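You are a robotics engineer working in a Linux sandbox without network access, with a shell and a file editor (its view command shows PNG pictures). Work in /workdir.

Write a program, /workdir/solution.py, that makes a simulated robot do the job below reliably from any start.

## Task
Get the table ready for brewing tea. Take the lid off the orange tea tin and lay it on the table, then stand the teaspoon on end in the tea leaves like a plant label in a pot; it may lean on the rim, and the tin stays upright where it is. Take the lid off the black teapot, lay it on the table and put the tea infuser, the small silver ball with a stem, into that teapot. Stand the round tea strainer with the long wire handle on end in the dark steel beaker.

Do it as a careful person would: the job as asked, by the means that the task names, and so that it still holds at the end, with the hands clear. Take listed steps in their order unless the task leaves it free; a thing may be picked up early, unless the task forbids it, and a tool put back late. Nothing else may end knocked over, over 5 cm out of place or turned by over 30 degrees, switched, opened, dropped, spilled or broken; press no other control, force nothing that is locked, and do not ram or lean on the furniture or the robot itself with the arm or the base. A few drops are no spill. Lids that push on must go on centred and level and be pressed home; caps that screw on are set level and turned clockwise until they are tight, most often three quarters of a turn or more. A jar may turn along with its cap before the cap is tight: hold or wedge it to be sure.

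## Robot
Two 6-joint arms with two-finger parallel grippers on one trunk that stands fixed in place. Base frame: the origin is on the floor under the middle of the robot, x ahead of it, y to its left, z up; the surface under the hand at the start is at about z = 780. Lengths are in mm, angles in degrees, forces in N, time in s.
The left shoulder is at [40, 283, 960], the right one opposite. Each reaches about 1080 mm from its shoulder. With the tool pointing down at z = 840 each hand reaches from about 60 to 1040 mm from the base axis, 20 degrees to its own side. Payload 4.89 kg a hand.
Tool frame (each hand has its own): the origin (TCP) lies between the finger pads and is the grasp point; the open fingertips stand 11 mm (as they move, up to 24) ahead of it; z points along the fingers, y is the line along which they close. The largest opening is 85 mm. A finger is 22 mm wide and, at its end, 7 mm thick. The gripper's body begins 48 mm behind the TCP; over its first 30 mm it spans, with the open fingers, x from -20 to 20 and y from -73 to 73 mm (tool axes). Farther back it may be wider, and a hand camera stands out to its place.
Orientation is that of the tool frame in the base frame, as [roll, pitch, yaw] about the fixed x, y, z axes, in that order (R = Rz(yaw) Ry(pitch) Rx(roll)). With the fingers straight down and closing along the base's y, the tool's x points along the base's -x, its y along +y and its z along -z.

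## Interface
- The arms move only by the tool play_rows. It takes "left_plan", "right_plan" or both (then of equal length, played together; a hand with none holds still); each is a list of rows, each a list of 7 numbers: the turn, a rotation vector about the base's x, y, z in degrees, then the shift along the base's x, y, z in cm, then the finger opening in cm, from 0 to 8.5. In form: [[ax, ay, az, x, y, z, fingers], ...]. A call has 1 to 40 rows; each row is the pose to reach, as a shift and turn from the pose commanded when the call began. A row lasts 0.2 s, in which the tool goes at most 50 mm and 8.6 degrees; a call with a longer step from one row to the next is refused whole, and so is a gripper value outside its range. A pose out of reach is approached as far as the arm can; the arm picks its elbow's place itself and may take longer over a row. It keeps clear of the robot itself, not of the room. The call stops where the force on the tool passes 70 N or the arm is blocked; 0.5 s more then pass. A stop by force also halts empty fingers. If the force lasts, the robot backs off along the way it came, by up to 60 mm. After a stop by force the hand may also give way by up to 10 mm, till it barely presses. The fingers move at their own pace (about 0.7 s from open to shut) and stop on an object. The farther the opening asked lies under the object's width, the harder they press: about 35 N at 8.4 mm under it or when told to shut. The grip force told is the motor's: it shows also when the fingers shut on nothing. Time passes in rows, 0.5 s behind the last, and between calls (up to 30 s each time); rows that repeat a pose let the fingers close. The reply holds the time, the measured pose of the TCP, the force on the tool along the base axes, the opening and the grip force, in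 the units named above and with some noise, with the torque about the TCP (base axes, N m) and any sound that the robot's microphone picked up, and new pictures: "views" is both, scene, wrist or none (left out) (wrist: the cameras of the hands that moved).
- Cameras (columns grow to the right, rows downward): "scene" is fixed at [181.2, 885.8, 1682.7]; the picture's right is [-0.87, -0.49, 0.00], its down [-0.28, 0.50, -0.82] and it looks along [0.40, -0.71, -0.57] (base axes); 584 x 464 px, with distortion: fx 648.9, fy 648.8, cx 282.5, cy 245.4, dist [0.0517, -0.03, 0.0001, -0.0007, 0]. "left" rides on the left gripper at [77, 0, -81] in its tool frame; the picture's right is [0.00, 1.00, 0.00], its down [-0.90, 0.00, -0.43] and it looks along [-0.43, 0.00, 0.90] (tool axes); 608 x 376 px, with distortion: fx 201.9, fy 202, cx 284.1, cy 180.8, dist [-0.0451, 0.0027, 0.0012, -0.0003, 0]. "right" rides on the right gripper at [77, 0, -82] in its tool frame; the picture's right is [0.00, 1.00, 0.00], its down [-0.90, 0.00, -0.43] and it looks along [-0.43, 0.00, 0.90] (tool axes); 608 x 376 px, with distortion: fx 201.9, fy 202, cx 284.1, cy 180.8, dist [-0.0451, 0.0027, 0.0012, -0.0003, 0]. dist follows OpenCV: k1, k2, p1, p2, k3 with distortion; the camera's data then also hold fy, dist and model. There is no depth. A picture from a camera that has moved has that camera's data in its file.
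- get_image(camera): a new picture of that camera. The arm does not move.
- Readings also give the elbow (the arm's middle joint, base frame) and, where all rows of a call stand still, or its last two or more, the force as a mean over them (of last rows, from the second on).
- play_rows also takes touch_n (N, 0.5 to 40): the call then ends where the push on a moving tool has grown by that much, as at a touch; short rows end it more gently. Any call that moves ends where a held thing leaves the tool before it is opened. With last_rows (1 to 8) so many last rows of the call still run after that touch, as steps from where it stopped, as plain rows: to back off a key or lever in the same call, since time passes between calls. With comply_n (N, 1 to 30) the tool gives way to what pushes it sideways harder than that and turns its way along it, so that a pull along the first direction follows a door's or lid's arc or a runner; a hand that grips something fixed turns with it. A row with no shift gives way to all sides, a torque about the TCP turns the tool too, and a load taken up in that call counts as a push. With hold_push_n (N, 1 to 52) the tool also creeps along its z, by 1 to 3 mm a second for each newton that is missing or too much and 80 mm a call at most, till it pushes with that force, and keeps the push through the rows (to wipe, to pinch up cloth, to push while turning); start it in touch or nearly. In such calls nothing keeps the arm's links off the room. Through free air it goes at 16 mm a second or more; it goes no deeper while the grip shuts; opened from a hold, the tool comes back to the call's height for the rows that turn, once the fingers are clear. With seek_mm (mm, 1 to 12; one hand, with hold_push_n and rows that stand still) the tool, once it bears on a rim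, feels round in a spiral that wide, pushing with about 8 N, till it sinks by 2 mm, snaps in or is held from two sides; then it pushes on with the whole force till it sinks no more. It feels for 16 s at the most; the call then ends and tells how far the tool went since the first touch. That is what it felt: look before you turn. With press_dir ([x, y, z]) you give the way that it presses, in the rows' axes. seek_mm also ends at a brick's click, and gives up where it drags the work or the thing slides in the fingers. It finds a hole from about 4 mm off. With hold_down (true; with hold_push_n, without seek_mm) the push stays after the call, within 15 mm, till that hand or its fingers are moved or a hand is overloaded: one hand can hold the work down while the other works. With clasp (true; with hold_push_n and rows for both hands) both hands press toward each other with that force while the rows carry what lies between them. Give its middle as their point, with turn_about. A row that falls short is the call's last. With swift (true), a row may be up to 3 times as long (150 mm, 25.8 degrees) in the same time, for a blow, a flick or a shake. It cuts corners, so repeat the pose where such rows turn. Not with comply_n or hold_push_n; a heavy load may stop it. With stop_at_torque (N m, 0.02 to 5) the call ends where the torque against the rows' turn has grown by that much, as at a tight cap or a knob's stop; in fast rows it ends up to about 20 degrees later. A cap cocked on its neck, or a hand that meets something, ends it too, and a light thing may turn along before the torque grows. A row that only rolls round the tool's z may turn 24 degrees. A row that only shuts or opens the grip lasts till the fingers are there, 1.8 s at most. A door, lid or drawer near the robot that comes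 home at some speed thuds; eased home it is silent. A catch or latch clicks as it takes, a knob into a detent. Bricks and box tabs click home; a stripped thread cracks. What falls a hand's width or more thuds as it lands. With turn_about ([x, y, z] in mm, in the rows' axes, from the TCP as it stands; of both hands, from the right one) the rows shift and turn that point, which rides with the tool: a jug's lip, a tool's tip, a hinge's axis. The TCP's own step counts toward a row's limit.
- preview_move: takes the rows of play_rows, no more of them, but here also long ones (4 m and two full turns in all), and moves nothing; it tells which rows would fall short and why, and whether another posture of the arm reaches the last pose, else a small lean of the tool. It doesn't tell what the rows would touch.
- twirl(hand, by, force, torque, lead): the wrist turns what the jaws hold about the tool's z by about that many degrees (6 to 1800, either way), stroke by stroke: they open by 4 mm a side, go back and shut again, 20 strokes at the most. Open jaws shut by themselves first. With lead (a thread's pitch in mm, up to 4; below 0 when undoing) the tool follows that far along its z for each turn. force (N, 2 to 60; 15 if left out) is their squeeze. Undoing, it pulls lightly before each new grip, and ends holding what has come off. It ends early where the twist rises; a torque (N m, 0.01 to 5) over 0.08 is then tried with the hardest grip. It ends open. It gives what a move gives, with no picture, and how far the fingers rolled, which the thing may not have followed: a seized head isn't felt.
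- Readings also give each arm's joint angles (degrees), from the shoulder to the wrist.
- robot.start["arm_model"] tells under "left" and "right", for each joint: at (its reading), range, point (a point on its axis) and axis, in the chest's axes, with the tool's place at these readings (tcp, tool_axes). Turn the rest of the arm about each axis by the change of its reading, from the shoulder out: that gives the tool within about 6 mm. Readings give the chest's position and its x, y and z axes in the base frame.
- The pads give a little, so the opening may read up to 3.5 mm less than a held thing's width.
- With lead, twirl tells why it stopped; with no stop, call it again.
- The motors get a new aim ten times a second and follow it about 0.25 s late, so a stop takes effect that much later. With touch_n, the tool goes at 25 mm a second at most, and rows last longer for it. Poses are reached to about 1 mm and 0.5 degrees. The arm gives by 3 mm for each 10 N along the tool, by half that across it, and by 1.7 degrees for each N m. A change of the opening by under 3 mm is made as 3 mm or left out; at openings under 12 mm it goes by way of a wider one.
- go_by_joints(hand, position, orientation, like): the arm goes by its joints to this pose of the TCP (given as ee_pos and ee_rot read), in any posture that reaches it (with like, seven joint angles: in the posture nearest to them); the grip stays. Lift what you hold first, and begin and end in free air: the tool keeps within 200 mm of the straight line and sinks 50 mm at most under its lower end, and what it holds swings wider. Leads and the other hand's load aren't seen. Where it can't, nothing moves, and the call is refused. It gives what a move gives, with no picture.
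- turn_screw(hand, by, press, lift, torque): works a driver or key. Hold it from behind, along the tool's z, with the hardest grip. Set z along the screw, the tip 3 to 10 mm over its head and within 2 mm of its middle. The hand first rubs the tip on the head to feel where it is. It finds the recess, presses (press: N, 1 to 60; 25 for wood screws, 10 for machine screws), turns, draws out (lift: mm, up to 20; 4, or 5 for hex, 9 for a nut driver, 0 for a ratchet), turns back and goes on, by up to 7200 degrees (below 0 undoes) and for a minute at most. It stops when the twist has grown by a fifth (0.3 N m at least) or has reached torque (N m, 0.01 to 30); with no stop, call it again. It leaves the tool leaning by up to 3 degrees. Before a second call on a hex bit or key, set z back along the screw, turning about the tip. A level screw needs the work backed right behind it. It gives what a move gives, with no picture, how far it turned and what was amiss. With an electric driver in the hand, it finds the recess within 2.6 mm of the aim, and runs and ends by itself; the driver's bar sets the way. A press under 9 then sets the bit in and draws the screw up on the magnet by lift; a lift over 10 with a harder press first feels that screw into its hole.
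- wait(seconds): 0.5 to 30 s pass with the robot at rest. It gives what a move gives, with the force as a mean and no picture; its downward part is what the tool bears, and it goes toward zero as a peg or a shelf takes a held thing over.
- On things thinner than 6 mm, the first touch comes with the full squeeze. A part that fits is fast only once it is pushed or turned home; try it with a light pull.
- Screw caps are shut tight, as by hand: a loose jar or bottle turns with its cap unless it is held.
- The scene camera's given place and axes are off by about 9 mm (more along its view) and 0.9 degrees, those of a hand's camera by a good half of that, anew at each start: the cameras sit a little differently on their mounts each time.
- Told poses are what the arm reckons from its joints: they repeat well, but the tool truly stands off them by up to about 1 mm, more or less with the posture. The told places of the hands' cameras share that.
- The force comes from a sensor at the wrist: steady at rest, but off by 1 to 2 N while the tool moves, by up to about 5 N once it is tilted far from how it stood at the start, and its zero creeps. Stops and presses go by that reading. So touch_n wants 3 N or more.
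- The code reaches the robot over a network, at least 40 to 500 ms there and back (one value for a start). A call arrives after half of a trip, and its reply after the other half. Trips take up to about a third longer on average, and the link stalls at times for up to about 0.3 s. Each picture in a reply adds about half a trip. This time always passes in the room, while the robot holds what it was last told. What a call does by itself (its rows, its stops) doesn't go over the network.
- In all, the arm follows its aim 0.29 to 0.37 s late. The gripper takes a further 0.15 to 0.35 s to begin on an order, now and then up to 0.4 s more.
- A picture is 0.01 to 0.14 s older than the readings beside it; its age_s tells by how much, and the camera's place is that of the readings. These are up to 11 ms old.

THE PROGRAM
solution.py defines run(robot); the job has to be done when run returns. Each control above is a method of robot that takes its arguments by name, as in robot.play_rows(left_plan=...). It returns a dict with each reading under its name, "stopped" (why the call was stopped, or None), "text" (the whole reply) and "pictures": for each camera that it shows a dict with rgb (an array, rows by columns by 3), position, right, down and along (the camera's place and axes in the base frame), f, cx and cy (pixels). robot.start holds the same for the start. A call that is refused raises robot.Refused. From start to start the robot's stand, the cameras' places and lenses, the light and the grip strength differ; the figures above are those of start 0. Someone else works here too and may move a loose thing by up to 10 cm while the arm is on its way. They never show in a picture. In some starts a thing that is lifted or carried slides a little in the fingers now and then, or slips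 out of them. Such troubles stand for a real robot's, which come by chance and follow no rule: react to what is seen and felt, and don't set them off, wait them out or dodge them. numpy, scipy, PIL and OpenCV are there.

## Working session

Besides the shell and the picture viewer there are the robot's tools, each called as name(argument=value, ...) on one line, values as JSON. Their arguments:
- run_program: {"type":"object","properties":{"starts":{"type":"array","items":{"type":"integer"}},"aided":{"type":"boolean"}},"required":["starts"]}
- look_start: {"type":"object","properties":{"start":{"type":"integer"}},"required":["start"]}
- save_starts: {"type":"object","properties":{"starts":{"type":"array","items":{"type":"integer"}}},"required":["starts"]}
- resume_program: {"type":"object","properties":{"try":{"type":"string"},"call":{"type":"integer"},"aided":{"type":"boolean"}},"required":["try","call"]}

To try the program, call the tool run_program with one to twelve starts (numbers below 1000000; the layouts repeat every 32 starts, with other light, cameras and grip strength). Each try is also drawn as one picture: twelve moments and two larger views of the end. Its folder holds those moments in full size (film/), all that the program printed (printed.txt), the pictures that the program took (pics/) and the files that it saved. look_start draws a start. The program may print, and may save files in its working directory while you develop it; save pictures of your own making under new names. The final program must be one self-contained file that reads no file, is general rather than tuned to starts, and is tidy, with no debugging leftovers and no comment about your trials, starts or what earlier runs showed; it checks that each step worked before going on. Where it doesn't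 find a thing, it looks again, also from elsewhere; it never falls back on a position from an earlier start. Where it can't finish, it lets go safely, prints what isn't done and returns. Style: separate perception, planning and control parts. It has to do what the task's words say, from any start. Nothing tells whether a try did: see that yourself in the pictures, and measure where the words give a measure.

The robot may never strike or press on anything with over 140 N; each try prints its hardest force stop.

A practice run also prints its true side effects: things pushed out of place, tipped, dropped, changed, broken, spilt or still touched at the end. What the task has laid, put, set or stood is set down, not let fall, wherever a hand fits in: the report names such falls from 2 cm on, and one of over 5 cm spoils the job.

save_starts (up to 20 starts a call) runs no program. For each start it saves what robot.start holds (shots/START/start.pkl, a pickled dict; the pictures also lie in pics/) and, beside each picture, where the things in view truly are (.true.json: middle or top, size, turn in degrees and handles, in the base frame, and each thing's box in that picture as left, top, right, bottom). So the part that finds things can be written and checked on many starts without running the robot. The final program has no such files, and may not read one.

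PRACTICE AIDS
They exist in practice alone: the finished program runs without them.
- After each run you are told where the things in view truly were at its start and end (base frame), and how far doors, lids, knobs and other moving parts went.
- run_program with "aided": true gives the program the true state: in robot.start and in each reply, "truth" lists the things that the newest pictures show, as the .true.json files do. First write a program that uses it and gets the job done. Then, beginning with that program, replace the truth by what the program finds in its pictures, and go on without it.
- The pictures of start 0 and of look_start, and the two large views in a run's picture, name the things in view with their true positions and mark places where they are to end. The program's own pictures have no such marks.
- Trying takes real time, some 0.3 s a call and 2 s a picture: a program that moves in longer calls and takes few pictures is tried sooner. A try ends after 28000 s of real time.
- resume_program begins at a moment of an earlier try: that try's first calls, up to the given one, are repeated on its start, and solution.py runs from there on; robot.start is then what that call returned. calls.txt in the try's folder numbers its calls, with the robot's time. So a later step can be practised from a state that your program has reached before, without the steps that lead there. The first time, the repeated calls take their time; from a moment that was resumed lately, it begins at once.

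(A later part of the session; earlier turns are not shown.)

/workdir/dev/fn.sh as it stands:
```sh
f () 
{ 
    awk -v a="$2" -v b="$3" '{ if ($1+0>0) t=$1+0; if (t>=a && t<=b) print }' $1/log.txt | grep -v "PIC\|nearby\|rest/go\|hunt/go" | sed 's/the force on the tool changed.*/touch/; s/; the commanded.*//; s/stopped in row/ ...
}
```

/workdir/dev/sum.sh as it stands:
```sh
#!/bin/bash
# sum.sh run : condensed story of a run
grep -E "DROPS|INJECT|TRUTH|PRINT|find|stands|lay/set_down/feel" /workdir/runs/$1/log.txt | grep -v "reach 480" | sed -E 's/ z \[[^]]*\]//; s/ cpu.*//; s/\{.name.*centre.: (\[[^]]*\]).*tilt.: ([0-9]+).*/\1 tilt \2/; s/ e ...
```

```bash
cd /workdir/runs; . ../dev/fn.sh; f 021_start40 78 150 | cut -c1-175 | grep -vE "note|nearby" | head -44; for s in 38 44; do echo == $s; ../dev/sum.sh 021_start$s | head -32; done
```

```text
  78.2 l open_tin/grip/feel n2 at [828.9 147.6 912.2] e [-0.4  0.3 -0.4] w 85.2 F [0.6 0.6 0.2] 
  80.5 l open_tin/grip/feel n8 at [828.9 147.5 888.3] e [-0.4  0.2  0.2] w 85.2 F [0.5 0.2 0.2] 
  83.2 l open_tin/grip/fingers n3 at [828.9 148.3 889.2] e [0.  0.8 0.9] w 81.6 F [1.6 3.3 2.2] 
  85.3 l open_tin/move n7 at [829.2 147.5 900. ] e [ 0.3  0.  -0.3] w 81.6 F [ 0.1  0.8 -0.4] 
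INJECTED DROP tin lid
  91.2 l open_tin/move n5 at [829.1 147.4 921. ] e [  0.2  -0.1 -17.3] w 0.0 F [-0.3  1.3  5.3] STOP the held thing left the tool
PRINT Trouble: the tin lid slipped out of the fingers.
  96.3 l clear/let_go/fingers n3 at [829.  147.4 921.4] e [-0.1  0.   0.4] w 85.2 F [0.5 1.  0.3] 
  98.5 l clear/let_go/move n7 at [828.8 147.6 978.9] e [-0.2  0.1 -2.1] w 85.2 F [ 0.3  1.3 -0.4] 
 107.2 r clear/let_go/fingers n3 at [811.9 149.  830.8] e [0.4 0.3 0.8] w 85.2 F [-1.1  1.9 -0.5] 
 109.6 r clear/let_go/move n8 at [767.9 148.6 870.4] e [1.  0.2 0.3] w 85.2 F [-0.8  1.4 -0.6] 
   find tin lid True 0.68 reach 170 cpu 0.2
   find tin lid True 0.79 reach 60 cpu 0.2
 125.3 l open_tin/lay_lid/take/go n7 at [829.8 148.2 938.4] e [ 0.3 -0.4  0.3] w 85.2 F [0.6 0.7 0. ] 
 127.9 l open_tin/lay_lid/take/grip/feel n8 at [831.3 149.2 912.2] e [0.3 0.3 0.1] w 85.2 F [0.4 0.5 0.5] 
 129.2 l open_tin/lay_lid/take/grip/feel n2 at [831.2 149.3 912.2] e [0.2 0.4 0. ] w 85.2 F [0.3 0.7 0.3] 
 131.6 l open_tin/lay_lid/take/grip/feel n8 at [831.  148.9 888. ] e [ 0.   0.  -0.1] w 85.2 F [0.1 0.2 0.7] 
 133.6 l open_tin/lay_lid/take/grip/fingers n3 at [830.9 148.8 888.5] e [-0.1 -0.1  0.5] w 81.6 F [-0.5  0.5  0.3] 
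 135.5 l open_tin/lay_lid/take/move n6 at [830.8 149.  937.5] e [-0.2  0.1 -0.5] w 81.6 F [ 0.6  1.4 -1.4] 
   bare [930.9 289. ] True
 139.0 l open_tin/lay_lid/lay/set_down/go n10 at [933.9 287.1 857.3] e [ 3.1 -1.9 31.8] w 87.9 F [ 2.6 -4.  51.1] 
PRINT Trouble: the left hand stopped on its way: it fell short.
 141.8 l clear/set_down/go n10 at [827.7 150.7 892. ] e [ -3.2   1.9 -31.5] w 84.3 F [ 0.7  0.7 -0.4] 
PRINT Trouble: the left hand stopped on its way: it fell short.
 142.9 l clear/set_down/go n2 at [831.  148.8 923.2] e [ 0.1  0.  -0.3] w 84.3 F [ 0.7  0.3 -1.4] 
 146.1 l clear/set_down/feel n12 at [831.1 148.8 879.8] e [ 0.2  0.  -0.7] w 84.3 F [ 0.3  1.2 -1.2] 
 148.2 l clear/set_down/move n7 at [830.9 149.1 938.2] e [ 0.   0.3 -0.3] w 84.3 F [-0.2  1.  -1.7] 
PRINT Trouble: the tin lid met no table where it was to lie.
 149.4 l clear/set_down/go n2 at [831.  148.9 923.1] e [ 0.1  0.1 -0.4] w 84.0 F [ 0.2  0.6 -0.4] 
== 38
DROPS {'strainer': 15, 'spoon': 28, 'teapot lid': 24}
  93.6 l open_tin/lay/set_down/feel n12 at [958.7 348.6 792.3]
   TRUTH tin lid [880, 149, 887] -> [960, 350, 789] yaw -90 -> -50 tilt 0
   TRUTH spoon [710, 180, 787] -> [776, 185, 787] yaw 90 -> 87 tilt 13
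   find spoon True 0.65 reach 130
   TRUTH spoon [776, 185, 787] -> [801, 188, 787] yaw 87 -> 87 tilt 13
   find spoon True 0.48 reach 130
PRINT Trouble: there is no room to take the spoon.
 144.5 l stand/lay/set_down/feel n12 at [659.8 207.1 803.8]
   TRUTH spoon [801, 188, 787] -> [659, 195, 787] yaw 87 -> 88 tilt 13
INJECTED DROP spoon
PRINT Trouble: the spoon slipped out of the fingers.
   TRUTH spoon [659, 195, 787] -> [662, 184, 787] yaw 88 -> 81 tilt 13
   find spoon True 0.61 reach 170
   find spoon True 0.69 reach 60
   TRUTH spoon [880, 147, 945] -> [893, 141, 853] yaw 50 -> 155 tilt 75
   stands spoon True 0.65 [893, 141, 853] tilt 75
INJECTED DROP teapot lid
 248.8 r lay_lid/lay/set_down/feel n12 at [ 730.1 -330.5  827.2]
PRINT Trouble: the teapot lid slipped out of the fingers.
   TRUTH teapot lid [830, -150, 896] -> [730, -331, 798] yaw -90 -> -90 tilt 0
   find teapot lid True 0.26 reach 170
   find teapot lid True 0.4 reach 60
 276.4 r lay_lid/lay/set_down/feel n12 at [ 728.9 -350.1  827.9]
   TRUTH teapot lid [730, -331, 798] -> [729, -350, 798] yaw -90 -> -90 tilt 0
   TRUTH infuser [831, -150, 927] -> [830, -150, 842] yaw -71 -> -71 tilt 0
   stands infuser True 0.67 [830, -150, 842] tilt 0
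   TRUTH spoon [892, 137, 852] -> [891, 134, 851] yaw 143 -> 136 tilt 76
INJECTED DROP strainer
PRINT Trouble: the strainer slipped out of the fingers.
   TRUTH strainer [630, 20, 804] -> [773, 197, 804] yaw 0 -> 0 tilt 3
   find strainer True 0.42 reach 170
== 44
DROPS {'teapot lid': 10, 'infuser': 12, 'tin lid': 27}
INJECTED DROP tin lid
 104 l open_tin/lay/set_down/feel n12 at [940.7 287.5 802.3]
PRINT Trouble: the tin lid slipped out of the fingers.
   TRUTH tin lid [880, 149, 887] -> [940, 288, 789] yaw -90 -> -50 tilt 0
   find tin lid True 0.59 reach 170
   find tin lid True 0.77 reach 60
 150.7 l open_tin/lay_lid/lay/set_down/feel n12 at [942.3 386.6 793.5]
   TRUTH tin lid [940, 288, 789] -> [940, 388, 789] yaw -50 -> -51 tilt 0
   TRUTH spoon [710, 180, 787] -> [746, 97, 787] yaw 90 -> 85 tilt 11
   find spoon False  reach 130
PRINT Trouble: the spoon is not where it was.
   find spoon True 0.55 reach 170
   find spoon True 0.65 reach 60
 189.1 l stand/lay/set_down/feel n12 at [645.8 189.4 805. ]
   TRUTH spoon [746, 97, 787] -> [645, 197, 787] yaw 85 -> 84 tilt 13
PRINT Trouble: the spoon slipped out of the fingers.
   TRUTH spoon [645, 197, 787] -> [643, 138, 788] yaw 84 -> 50 tilt 176
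   find spoon True 0.67 reach 170
   find spoon True 0.61 reach 60
   TRUTH spoon [880, 148, 946] -> [897, 146, 852] yaw 178 -> 175 tilt 117
   stands spoon True 0.82 [897, 146, 852] tilt 117
INJECTED DROP teapot lid
PRINT Trouble: the teapot lid slipped out of the fingers.
   TRUTH teapot lid [830, -150, 896] -> [776, -277, 798] yaw -90 -> -90 tilt 0
   find teapot lid True 0.23 reach 170
   find teapot lid True 0.36 reach 60
 327.4 r lay_lid/lay/set_down/feel n12 at [ 713.7 -296.6  827.3]
   TRUTH teapot lid [776, -277, 798] -> [714, -297, 798] yaw -90 -> -90 tilt 0
PRINT Trouble: the infuser slipped out of the fingers.
   TRUTH infuser [650, -150, 835] -> [646, -149, 835] yaw -90 -> -99 tilt 0
   find infuser True 0.69 reach 170
```

```bash
cd /workdir/dev; wc -l src/*.py; cat src/60_job.py
```

```text
  127 src/10_geometry.py
  147 src/20_camera.py
  184 src/25_match.py
  138 src/30_things.py
  134 src/35_sight.py
  452 src/40_planning.py
   81 src/50_control.py
  316 src/60_job.py
 1579 total


# =============================================================================
# The job
# =============================================================================

TRIES = 8
AHEAD = standing(700, 0)      # the middle of what both hands reach
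SURVEY = ((540, 200, 300, 0, 90), (760, 180, 250, 0, 85), (680, 200, 260, -90, 90), (640, 200, 250, 0, 60),
          (600, 330, 280, 45, 80), (700, 60, 280, -45, 90))   # left hand: x, y, height, heading, slope


class Job:
    """The steps of the job; each goes on from what is seen, so it can be tried again."""

    def __init__(self, robot):
        self.robot = robot
        self.hands = {name: Hand(robot, name) for name in HANDS}
        self.sight = Sight()
        self.places = self.sight.places
        self.plan = Planner(robot.start, self.places, self.hands)
        self.lost = {}        # things that are not where they were, and where to begin to look
        self.tin_is_shut = True

    # ----- moving and looking -----

    def go(self, hand, goal):
        hand.follow(self.plan.path(hand.name, goal))

    def rest(self, hand):
        if offset(hand.pose, resting(hand.name)) > 20:
            self.go(hand, resting(hand.name))

    def use(self, name):
        """A hand, with the other one out of its way."""
        self.rest(self.hands[other_hand(name)])
        return self.hands[name]

    def look(self, hand):
        return self.sight.add(hand, hand.picture())

    def look_at(self, point, distance, heading=0):
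        name, pose = self.plan.view(point, distance, heading)
        hand = self.use(name)
        self.go(hand, pose)
        return self.look(hand)

    def survey(self):
        """Looks the table over, learns how the cameras sit, and finds the things."""
        views = {name: [self.sight.add(hand, self.robot.start["pictures"][name])]
                 for name, hand in self.hands.items()}
        for name, side in (("right", -1), ("left", 1)):
            hand = self.use(name)
            for count, (x, y, height, heading, slope) in enumerate(SURVEY, 1):
                self.go(hand, Pose(vec(x, side * y, TABLE + height), aimed(side * heading, slope)))
                views[name].append(self.look(hand))
                if count >= 4:
                    self.sight.mounts[name], agreeing = calibrate(views[name])
                    if agreeing >= 80:
                        break
        views = views["left"][1:] + views["right"][1:]
        missing = [thing for thing in ("tin lid", "beaker", "strainer", "infuser", "teapot lid", "spoon")
                   if not self.sight.find(thing, views, AHEAD, 480, FORMS[thing][:1])]
        for thing in missing:
            self.hunt(thing, AHEAD, 520)

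    def hunt(self, thing, around, radius):
        """Looks for a thing from ever farther round a pose; returns whether two views agree on it."""
        self.places.pop(thing, None)
        points = table_grid(around.p, 220 * (radius // 220), 220).reshape(-1, 3)
        for point in sorted(points[in_work_area(points)], key=lambda point: np.linalg.norm(point - around.p)):
            try:
                views = [self.look_at(point, 270)]
                if self.sight.find(thing, views, Pose(point, around.R), 170):
                    form, pose = self.places[thing]
                    views.append(self.look_at(pose.at(form.look.spots.mean(axis=0)), 190, heading=40))
                    del self.places[thing]
                    if self.sight.find(thing, views, pose, 60):
                        self.lost.pop(thing, None)
                        return True
            except NoRoom:
                self.places.pop(thing, None)
        return False

    def know(self, thing):
        """Makes sure that a thing's place is known."""
        if thing not in self.places and not self.hunt(thing, self.lost.get(thing, AHEAD), 520):
            raise GiveUp(f"the {thing} is nowhere to be seen")

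    def track(self, thing, hand):
        """Measures a thing's place from where a hand is; returns how far it has moved."""
        moved = self.sight.follow(thing, self.look(hand))
        if moved == np.inf:
            self.lost[thing] = self.places[thing].pose
            raise Trouble(f"the {thing} is not where it was")
        return moved

    # ----- taking and letting go -----

    def grip(self, hand, thing, grip):
        """Goes down from over a thing and shuts the fingers on it."""
        hand.release = grip.grasp.opening
        hand.feel((self.places[thing].pose @ grip.pose).shifted(24 * UP), force=4)
        for aside in (0, 2.5, -2.5):
            if self.track(thing, hand) > 8:
                break
            goal = self.places[thing].pose @ grip.pose
            goal = goal.shifted(aside * goal.R[:, 1])
            low = meets_table(goal, grip.grasp.width)
            hand.feel(goal.shifted((hand.pose.p - goal.p) * UP))
            hand.feel(goal.shifted(-3 * low * UP), force=3 if low else 4)
            if hand.pose.p[2] > goal.p[2] + 3:
                hand.move(goal.shifted(24 * UP))
                continue
            if not self.sight.stays(thing, self.look(hand)):
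                break
            hand.shut(thing, grip.grasp)
            form, pose = self.places.pop(thing)
            held = hand.pose.inverse() @ pose
            held = held.shifted(held.at(grip.pose.p) * (0, -1, 0))      # the fingers have centred it
            hand.load = Load(thing, form, held, grip.grasp, hand.pose)
            return
        raise Trouble(f"the fingers did not get round the {thing}")

    def take(self, thing, spare=False):
        """Picks a thing up; returns the hand that holds it."""
        for _ in range(TRIES):
            self.know(thing)
            name, grip = self.plan.grip(thing, self.places[thing], spare)[1]
            hand = self.use(name)
            hand.asked = grip.grasp.opening
            self.go(hand, (self.places[thing].pose @ grip.pose).shifted(HOVER * UP))
            if self.track(thing, hand) <= 8:
                self.grip(hand, thing, grip)
                hand.move(hand.aim.shifted(HOVER * UP))
                return hand
        raise Trouble(f"the {thing} does not stay in one place")

    def let_go(self, hand):
        """Opens a hand and draws it back; returns the pose in which its load was left."""
        left, hand.load = hand.load and hand.pose @ hand.load.held, None
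        hand.fingers(hand.release)
        hand.move(self.plan.retreat(hand.name))
        hand.release = None
        return left

    def set_down(self, hand, pose):
        """Lowers a load at a tool pose until it is borne, and lets go; returns the load's pose."""
        self.go(hand, pose.shifted(35 * UP))
        if not hand.feel(pose.shifted(-8 * UP), force=4) or hand.pose.p[2] > pose.p[2] + 14:
            hand.move(pose.shifted(HOVER * UP))
            raise Trouble(f"the {hand.load.thing} met no table where it was to lie")
        return self.let_go(hand)

    def clear(self):
        """After trouble: puts back what is held and takes the hands away, the upper one first."""
        for hand in sorted(self.hands.values(), key=lambda hand: -hand.pose.p[2]):
            if hand.load:
                thing, form, _, grasp, taken_at = hand.load
                hand.release = grasp.opening
                left = self.set_down(hand, taken_at)
                self.sight.note(thing, form, standing(*left.p[:2], left.yaw, form.height))
            elif hand.release:
                self.let_go(hand)
            if any(other.release for other in self.hands.values()):
                self.rest(hand)
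        for thing in self.lost:
            self.places.pop(thing, None)

    # ----- the steps -----

    def lay(self, hand):
        """Lays what a hand holds on a free spot of the table, and sees it lie there."""
        thing, form = hand.load[:2]
        left = self.set_down(hand, self.plan.laying(hand.name, self.sight.is_bare))
        self.sight.note(thing, FORMS[thing][-1] if form.carrier else form, standing(*left.p[:2], left.yaw))
        self.track(thing, hand)

    def lay_lid(self, lid):
        """Takes a loose lid and lays it down; one that lies where no hand fits in is left there."""
        self.know(lid)
        if self.places[lid].form.carrier or room_of(self.plan.grip, lid, self.places[lid]) > 2 * LEAST:
            self.lay(self.take(lid))

    def open_tin(self):
        """One hand holds the tin while the other pulls its lid off and lays it down."""
        self.know("tin lid")
        if not (self.tin_is_shut and self.places["tin lid"].form.carrier):
            return self.lay_lid("tin lid")
        (holding, hold), (pulling, pull) = self.plan.tin_grips()
        holder, puller = self.hands[holding], self.use(pulling)
        holder.asked = puller.asked = 85.0

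        def watched():
            if self.track("tin lid", puller) > 6:
                raise Trouble("the tin has been moved")
            return self.places["tin lid"].pose

        self.go(puller, (self.places["tin lid"].pose @ pull.pose).shifted(HOVER * UP))
        self.go(holder, (watched() @ hold.pose).backed(TIN_APPROACH[0]))
        holder.release = 85
        for distance in TIN_APPROACH[1:]:
            if holder.feel((watched() @ hold.pose).backed(distance), 5, force=5):
                raise Trouble("the hand met something on its way round the tin")
        watched()
        holder.shut("tin", hold.grasp)
        watched()
        self.grip(puller, "tin lid", pull)
        puller.move(puller.aim.shifted(12 * UP), 2)
        self.tin_is_shut = False
        puller.move(puller.aim.shifted((HOVER - 12) * UP))
        self.lay(puller)
        self.rest(puller)
        self.let_go(holder)

    def enter(self, hand):
        """Brings a load's foot into its vessel's mouth; returns the poses for the rest of the way."""
        thing, form = hand.load[:2]
        vessel = STANDS[thing].vessel

        def planned():
            return self.plan.standing(hand.name, thing, form, hand.load.held)[1]

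        for _ in range(TRIES):
            self.know(vessel)
            self.go(self.use(hand.name), planned().before)
            views = [self.look(hand)]
            moved = self.sight.follow(vessel, views[0])
            if moved == np.inf:
                self.lost[vessel] = self.places.pop(vessel).pose
            if moved > 8:
                continue
            way, hand.release = planned(), STANDS[thing].opening
            hand.move(way.over, 20)
            held = self.sight.in_hand(hand.load, views + [self.look(hand)])
            if np.linalg.norm(held.at(form.foot) - hand.load.held.at(form.foot)) > STANDS[thing].play:
                hand.load = hand.load._replace(held=held)
            elif hand.feel(way.inside, 5) or not self.sight.stays(vessel, self.look(hand)):
                hand.move(way.over)
            else:
                return way
        raise Trouble(f"the {thing} did not find its way into the {vessel}")

    def is_inside(self, thing):
        """Whether two views from above show a thing standing in its vessel."""
        stand, form = STANDS[thing], FORMS[thing][0]
        vessel = self.places[stand.vessel].pose
        views = [self.look_at(vessel.p + 120 * UP, 190, heading) for heading in (-40, 40)]
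        R = Rotation.align_vectors([UP], [unit(form.head - form.foot)])[0].as_matrix()
        return self.sight.stands(thing, form, Pose(vessel.p + stand.floor * UP - R @ form.foot, R), views, 25)

    def stand(self, thing):
        """Stands a thing on end in its vessel, and sees it stand there."""
        vessel = STANDS[thing].vessel
        self.know(vessel)
        if thing in self.lost and not self.hunt(thing, self.lost[thing], 220) and self.is_inside(thing):
            del self.lost[thing]
            return
        self.know(thing)
        if room_of(self.plan.grip, thing, self.places[thing]) < LEAST:
            self.lay(self.take(thing, spare=True))
        hand = self.take(thing)
        way = self.enter(hand)
        form, foot = hand.load.form, hand.load.held.at(hand.load.form.foot)
        hand.feel(way.down, about=foot)
        if hand.pose.p[2] > way.down.p[2] + 24:
            hand.move(way.over)
            raise Trouble(f"the {thing} does not go down into the {vessel}")
        left = self.let_go(hand)
        if not (self.sight.stands(thing, form, left, [self.look(hand)]) or self.is_inside(thing)):
            self.lost[thing] = left
            raise Trouble(f"the {thing} is not seen standing in the {vessel}")

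    def attempt(self, step, *things):
        """Tries a step until it has worked; returns whether it has."""
        last = None
        for _ in range(TRIES):
            try:
                try:
                    self.clear()
                    step(*things)
                    return True
                except Slip:
                    for hand in self.hands.values():
                        if hand.load:
                            self.lost[hand.load.thing], hand.load = hand.pose @ hand.load.held, None
                    self.robot.wait(seconds=2)
                    raise
            except Trouble as trouble:
                print(f"Trouble: {trouble}.")
                if isinstance(trouble, GiveUp) or (isinstance(trouble, NoRoom) and str(trouble) == last):
                    break
                last = str(trouble)
        return False

    def withdraw(self):
        for hand in sorted(self.hands.values(), key=lambda hand: -hand.pose.p[2]):
            self.rest(hand)


def run(robot):
    job = Job(robot)
    chains = ((("take the lid off the tin", job.open_tin),
               ("stand the teaspoon in the tin", job.stand, "spoon")),
              (("take the lid off the teapot", job.lay_lid, "teapot lid"),
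               ("put the infuser into the teapot", job.stand, "infuser")),
              (("stand the strainer in the beaker", job.stand, "strainer"),))
    ready, undone = job.attempt(job.survey), []
    for chain in chains:
        possible = ready
        for words, *step in chain:
            possible = possible and job.attempt(*step)
            if not possible:
                undone.append(words)
    job.attempt(job.withdraw)
    print(f"Not done: {'; '.join(undone)}." if undone else "The table is ready for brewing tea.")
```

```bash
cd /workdir/dev; cat src/50_control.py; cat build.sh; cat wrap.py
```

```text
# =============================================================================
# Control
# =============================================================================

Load = namedtuple("Load", "thing form held grasp taken_at")
Load.__doc__ = """A held thing: its form, its pose in the tool frame, the grasp and tool pose that took it."""


class Hand:
    """Plays rows on one arm and keeps its readings."""

    def __init__(self, robot, name):
        self.robot, self.name = robot, name
        self._read(robot.start)
        self.aim = self.pose                  # the pose last commanded
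        self.asked = min(self.opening, 85.0)  # the opening last commanded
        self.load = None
        self.release = None                   # among the things: the opening with which to leave them

    def _read(self, reply):
        name = self.name
        self.pose = Pose(np.array(reply[f"{name}_ee_pos"], float),
                         Rotation.from_euler("xyz", reply[f"{name}_ee_rot"], degrees=True).as_matrix())
        self.joints = np.delete(np.array(reply[f"{name}_joint angles"], float), 2)
        self.opening = float(reply[f"{name}_width"])

    def _check_load(self, stopped):
        if self.load and ("left the tool" in (stopped or "") or self.opening < self.load.grasp.least):
            raise Slip(f"the {self.load.thing} slipped out of the fingers")

    def _call(self, poses, **options):
        rows = [[*map(float, turn_vector(pose.R @ self.aim.R.T)),
                 *map(float, (pose.p - self.aim.p) / 10), self.asked / 10] for pose in poses]
        try:
            reply = self.robot.play_rows(**{f"{self.name}_plan": rows}, views="none", **options)
        except self.robot.Refused as refusal:
            raise Trouble(f"a move of the {self.name} hand was refused: {refusal}")
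        self._read(reply)
        missed = np.linalg.norm(self.pose.p - poses[-1].p)
        self.aim = self.pose if reply["stopped"] or missed > 1.5 else poses[-1]
        self._check_load(reply["stopped"])
        return reply["stopped"] or ("it fell short" if missed > 12 else None)

    def play(self, poses, **options):
        """Goes through poses a row apart; returns why it stopped, or None."""
        for first in range(0, len(poses), 21):
            rows = poses[first:first + 21]
            stopped = self._call(straight(self.aim, rows[0], 48, 8.4) + rows[1:] + rows[-1:], **options)
            if stopped:
                return stopped
        return None

    def follow(self, poses):
        """Goes through free air."""
        stopped = self.play(poses)
        if stopped:
            raise Trouble(f"the {self.name} hand stopped on its way: {stopped}")

    def move(self, goal, step=10.0):
        self.follow(straight(self.aim, goal, step, 4.0))

    def feel(self, goal, step=4.0, force=3.0, about=None):
        """Goes slowly to a goal; returns whether something stopped it before."""
        return bool(self.play(straight(self.aim, goal, step, 2.0, about), touch_n=force))

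    def fingers(self, opening):
        """Opens or shuts the fingers; returns the opening that they come to."""
        self.asked = float(opening)
        self._call([self.aim] * 3)
        return self.opening

    def shut(self, thing, grasp):
        """Shuts the fingers, and checks by their opening that they hold a thing."""
        if not grasp.least < self.fingers(0) < grasp.width + 3.5:
            raise Trouble(f"the fingers did not shut on the {thing} as they should")

    def picture(self):
        self.aim = self.pose
        return self.robot.get_image(camera=self.name)["pictures"][self.name]
#!/bin/bash
# build.sh final | dev ['{drops}']
cd /workdir/dev
cat src/*.py > /workdir/solution.py
if [ "$1" = dev ]; then cat wrap.py >> /workdir/solution.py; echo "DROPS = ${2:-{\}}" >> /workdir/solution.py; fi
python -m pyflakes /workdir/solution.py 2>/dev/null
mkdir -p /tmp/bt; cd /tmp/bt; python -c "exec(compile(open('/workdir/solution.py').read(),'solution','exec'),{'__name__':'solution'}); print('imports ok')"; tail -1 /workdir/solution.py; wc -l /workdir/solution.py


# ---------------- development wrapper (not part of the final program) ----------------
import builtins, pickle, sys, time, random, traceback
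LOG = open('log.txt', 'w')
def log(*a): builtins.print(*a, file=LOG, flush=True)
def print(*a): log('PRINT', *a); builtins.print(*a)
np.set_printoptions(suppress=True, precision=1, linewidth=220)
TRUE = {"tin":"tea tin","tin lid":"lid","spoon":"teaspoon","strainer":"tea strainer","beaker":"steel beaker","teapot":"dark teapot","teapot lid":"teapot lid","infuser":"tea infuser"}
class Dev: truth = {}; n = 0; job = None; t = 0; drops = {}
def stack(): return '/'.join(f.name for f in traceback.extract_stack() if f.name in ('survey','hunt','open_tin','take','grip','lay','set_down','let_go','enter','stand','clear','rest','is_inside','withdraw','lay_lid','go','feel','fingers','move'))
def absorb(reply):
    Dev.t = reply.get('time_s', Dev.t); new = []
    for t in reply.get('truth') or []:
        for k, n in TRUE.items():
            if t['name'] == n and 'centre' in t:
                old = Dev.truth.get(k); Dev.truth[k] = t; new.append(k)
                held = Dev.job and [h for h in Dev.job.hands.values() if h.load and h.load.thing == k]
                if old and not held and np.linalg.norm(np.array(old['centre']) - t['centre']) > 2.5:
                    log(f'   TRUTH {k} {old["centre"]} -> {t["centre"]} yaw {old["yaw"]} -> {t["yaw"]} tilt {t["tilt"]} z {t["foot_top_z"]}')
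    return new
class Proxy:
    def __init__(s, r): s.r, s.start, s.Refused = r, r.start, r.Refused; absorb(r.start)
    def wait(s, **k): return s.r.wait(**k)
    def get_image(s, camera):
        r = s.r.get_image(camera=camera); s.seen = absorb(r); return r
    def play_rows(s, **k):
        name = 'left' if 'left_plan' in k else 'right'; h = Dev.job.hands[name]; rows = k[name + '_plan']; forced = None
        if h.load and h.load.thing in Dev.drops and h.asked == 0:
            left = Dev.drops[h.load.thing]
            if left < len(rows):
                del Dev.drops[h.load.thing]; n = max(1, left); k[name + '_plan'] = rows[:n]
                s.r.play_rows(**k); s.r.play_rows(**{name + '_plan': [[0] * 6 + [min(8.5, h.opening / 10 + 1.3)]] * 4}, views='none')
                k = {name + '_plan': [[0] * 7] * 4, 'views': 'none'}; forced = 'the held thing left the tool'; log('INJECTED DROP', h.load.thing)
            else: Dev.drops[h.load.thing] -= len(rows)
        r = dict(s.r.play_rows(**k)); Dev.t = r['time_s']; r['stopped'] = forced or r['stopped']
        e = np.array(r[name + '_ee_pos']) - h.aim.p - 10 * np.array(rows[-1][3:6])
        log(f"{Dev.t:6.1f} {name[0]} {stack()} n{len(rows)} at {np.array(r[name + '_ee_pos'])} e {e} w {r[name + '_width']} F {np.array(r[name + '_ft_force'])} T {np.array(r[name + '_torque']).round(2).tolist()} {'STOP ' + r['stopped'] if r['stopped'] else ''}")
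        return r
_inh = Sight.in_hand
def in_hand(load, views):
    h = _inh(load, views); f = load.form; t = Dev.truth.get(load.thing); tool = views[-1].tool; V = [v.of_load() for v in views]
    e = (tool @ h).at(CENTRE[load.thing]) - t['centre'] if t else ''
    log('   in_hand', load.thing, 'dfoot', tool.R @ (h.at(f.foot) - load.held.at(f.foot)), 'fit', f.held.fit(V, h.p[None], h.R[None]).round(2).tolist(), 'cerr', e); return h
Sight.in_hand = staticmethod(in_hand)
_add, _note, _search, _find, _stands, _stays, _cal, _bare = Sight.add, Sight.note, Sight._nearby, Sight.find, Sight.stands, Sight.stays, calibrate, Sight.is_bare
CENTRE = {'spoon': (-47, 0, 7), 'strainer': (-45.5, 0, 24), 'infuser': (0, 0, 55), 'tin lid': (0, 0, 9), 'teapot lid': (0, 0, 18), 'tin': (0, 0, 56), 'beaker': (0, 0, 52), 'teapot': (3, 0, 53)}
def add(s, hand, picture):
    v = _add(s, hand, picture); p = dict(picture)
    p.update(tag=stack(), hand=hand.name, truth=dict(Dev.truth), mount=s.mounts.get(hand.name), holding=hand.load and hand.load.thing,
             places={k: (FORMS[k].index(f) if False else [g is f for g in FORMS[k]].index(True), q.p, q.R) for k, (f, q) in s.places.items()},
             tool={n: (x.pose.p, x.pose.R, x.opening, x.joints) for n, x in Dev.job.hands.items()})
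    p['png'] = cv2.imencode('.png', np.asarray(p.pop('rgb')))[1].tobytes(); pickle.dump(p, open(f'd{Dev.n:03d}.pkl', 'wb'))
    log(f"{Dev.t:6.1f} PIC {Dev.n} {hand.name} {p['tag']}"); Dev.n += 1
    if hand.load and hand.load.thing in Dev.truth and hand.load.thing in getattr(Dev.proxy, 'seen', []):
        k = hand.load.thing; t = Dev.truth[k]
        log('   INHAND', k, hand.pose.inverse().at(t['centre']) - hand.load.held.at(CENTRE[k]), 'tilt', t['tilt'])
    return v
def note(s, thing, form, pose):
    _note(s, thing, form, pose); t = Dev.truth.get(thing); i = [g is form for g in FORMS[thing]].index(True)
    e = '' if not t else f"err {pose.at(CENTRE[thing] if (thing, i) != ('infuser', 1) else (-37.5, 0, 22)) - t['centre']} yaw {t['yaw']}"
    log(f'   note {thing}[{i}] {pose.p} yaw {pose.yaw:.1f} {e}')
def nearby(s, thing, view):
    m = _search(s, thing, view); log(f'   nearby {thing} fit {m.fit:.2f} off {offset(m.pose, s.places[thing].pose):.1f}'); return m
def find(s, thing, views, around, reach, forms=None):
    t = time.process_time(); ok = _find(s, thing, views, around, reach, forms); f = ''
    if ok: form, q = s.places[thing]; f = round(float(form.look.fit(views, q.p[None], q.R[None])[0]), 2)
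    log(f'   find {thing} {ok} {f} reach {reach} cpu {time.process_time() - t:.1f}'); return ok
def stands(s, thing, form, pose, views, *a):
    ok = _stands(s, thing, form, pose, views, *a); f = ''
    if ok: q = s.places[thing].pose; f = round(float(form.top.fit(views, q.p[None], q.R[None])[0]), 2)
    log('   stands', thing, ok, f, Dev.truth.get(thing)); return ok
def calibrate(views):
    e, n = _cal(views); log('   calibrate', e.round(2).tolist(), n); return e, n
def is_bare(s, spot, radius):
    b = _bare(s, spot, radius); log('   bare', spot, b); return b
Sight.add, Sight.note, Sight._nearby, Sight.find, Sight.stands, Sight.is_bare = add, note, nearby, find, stands, is_bare
_init = Job.__init__
def init(s, robot): Dev.job = s; _init(s, robot)
Job.__init__ = init
_run = run
def run(robot):
    Dev.proxy = Proxy(robot); rng = random.Random(float(robot.start['left_ee_pos'][0]))
    Dev.drops = {k: rng.randint(3, n) for k, n in rng.sample(sorted(DROPS.items()), min(3, len(DROPS)))}; log('DROPS', Dev.drops)
    try: _run(Dev.proxy)
    except Exception: log(traceback.format_exc()); raise
    for k, t in Dev.truth.items(): log('END', t)
```

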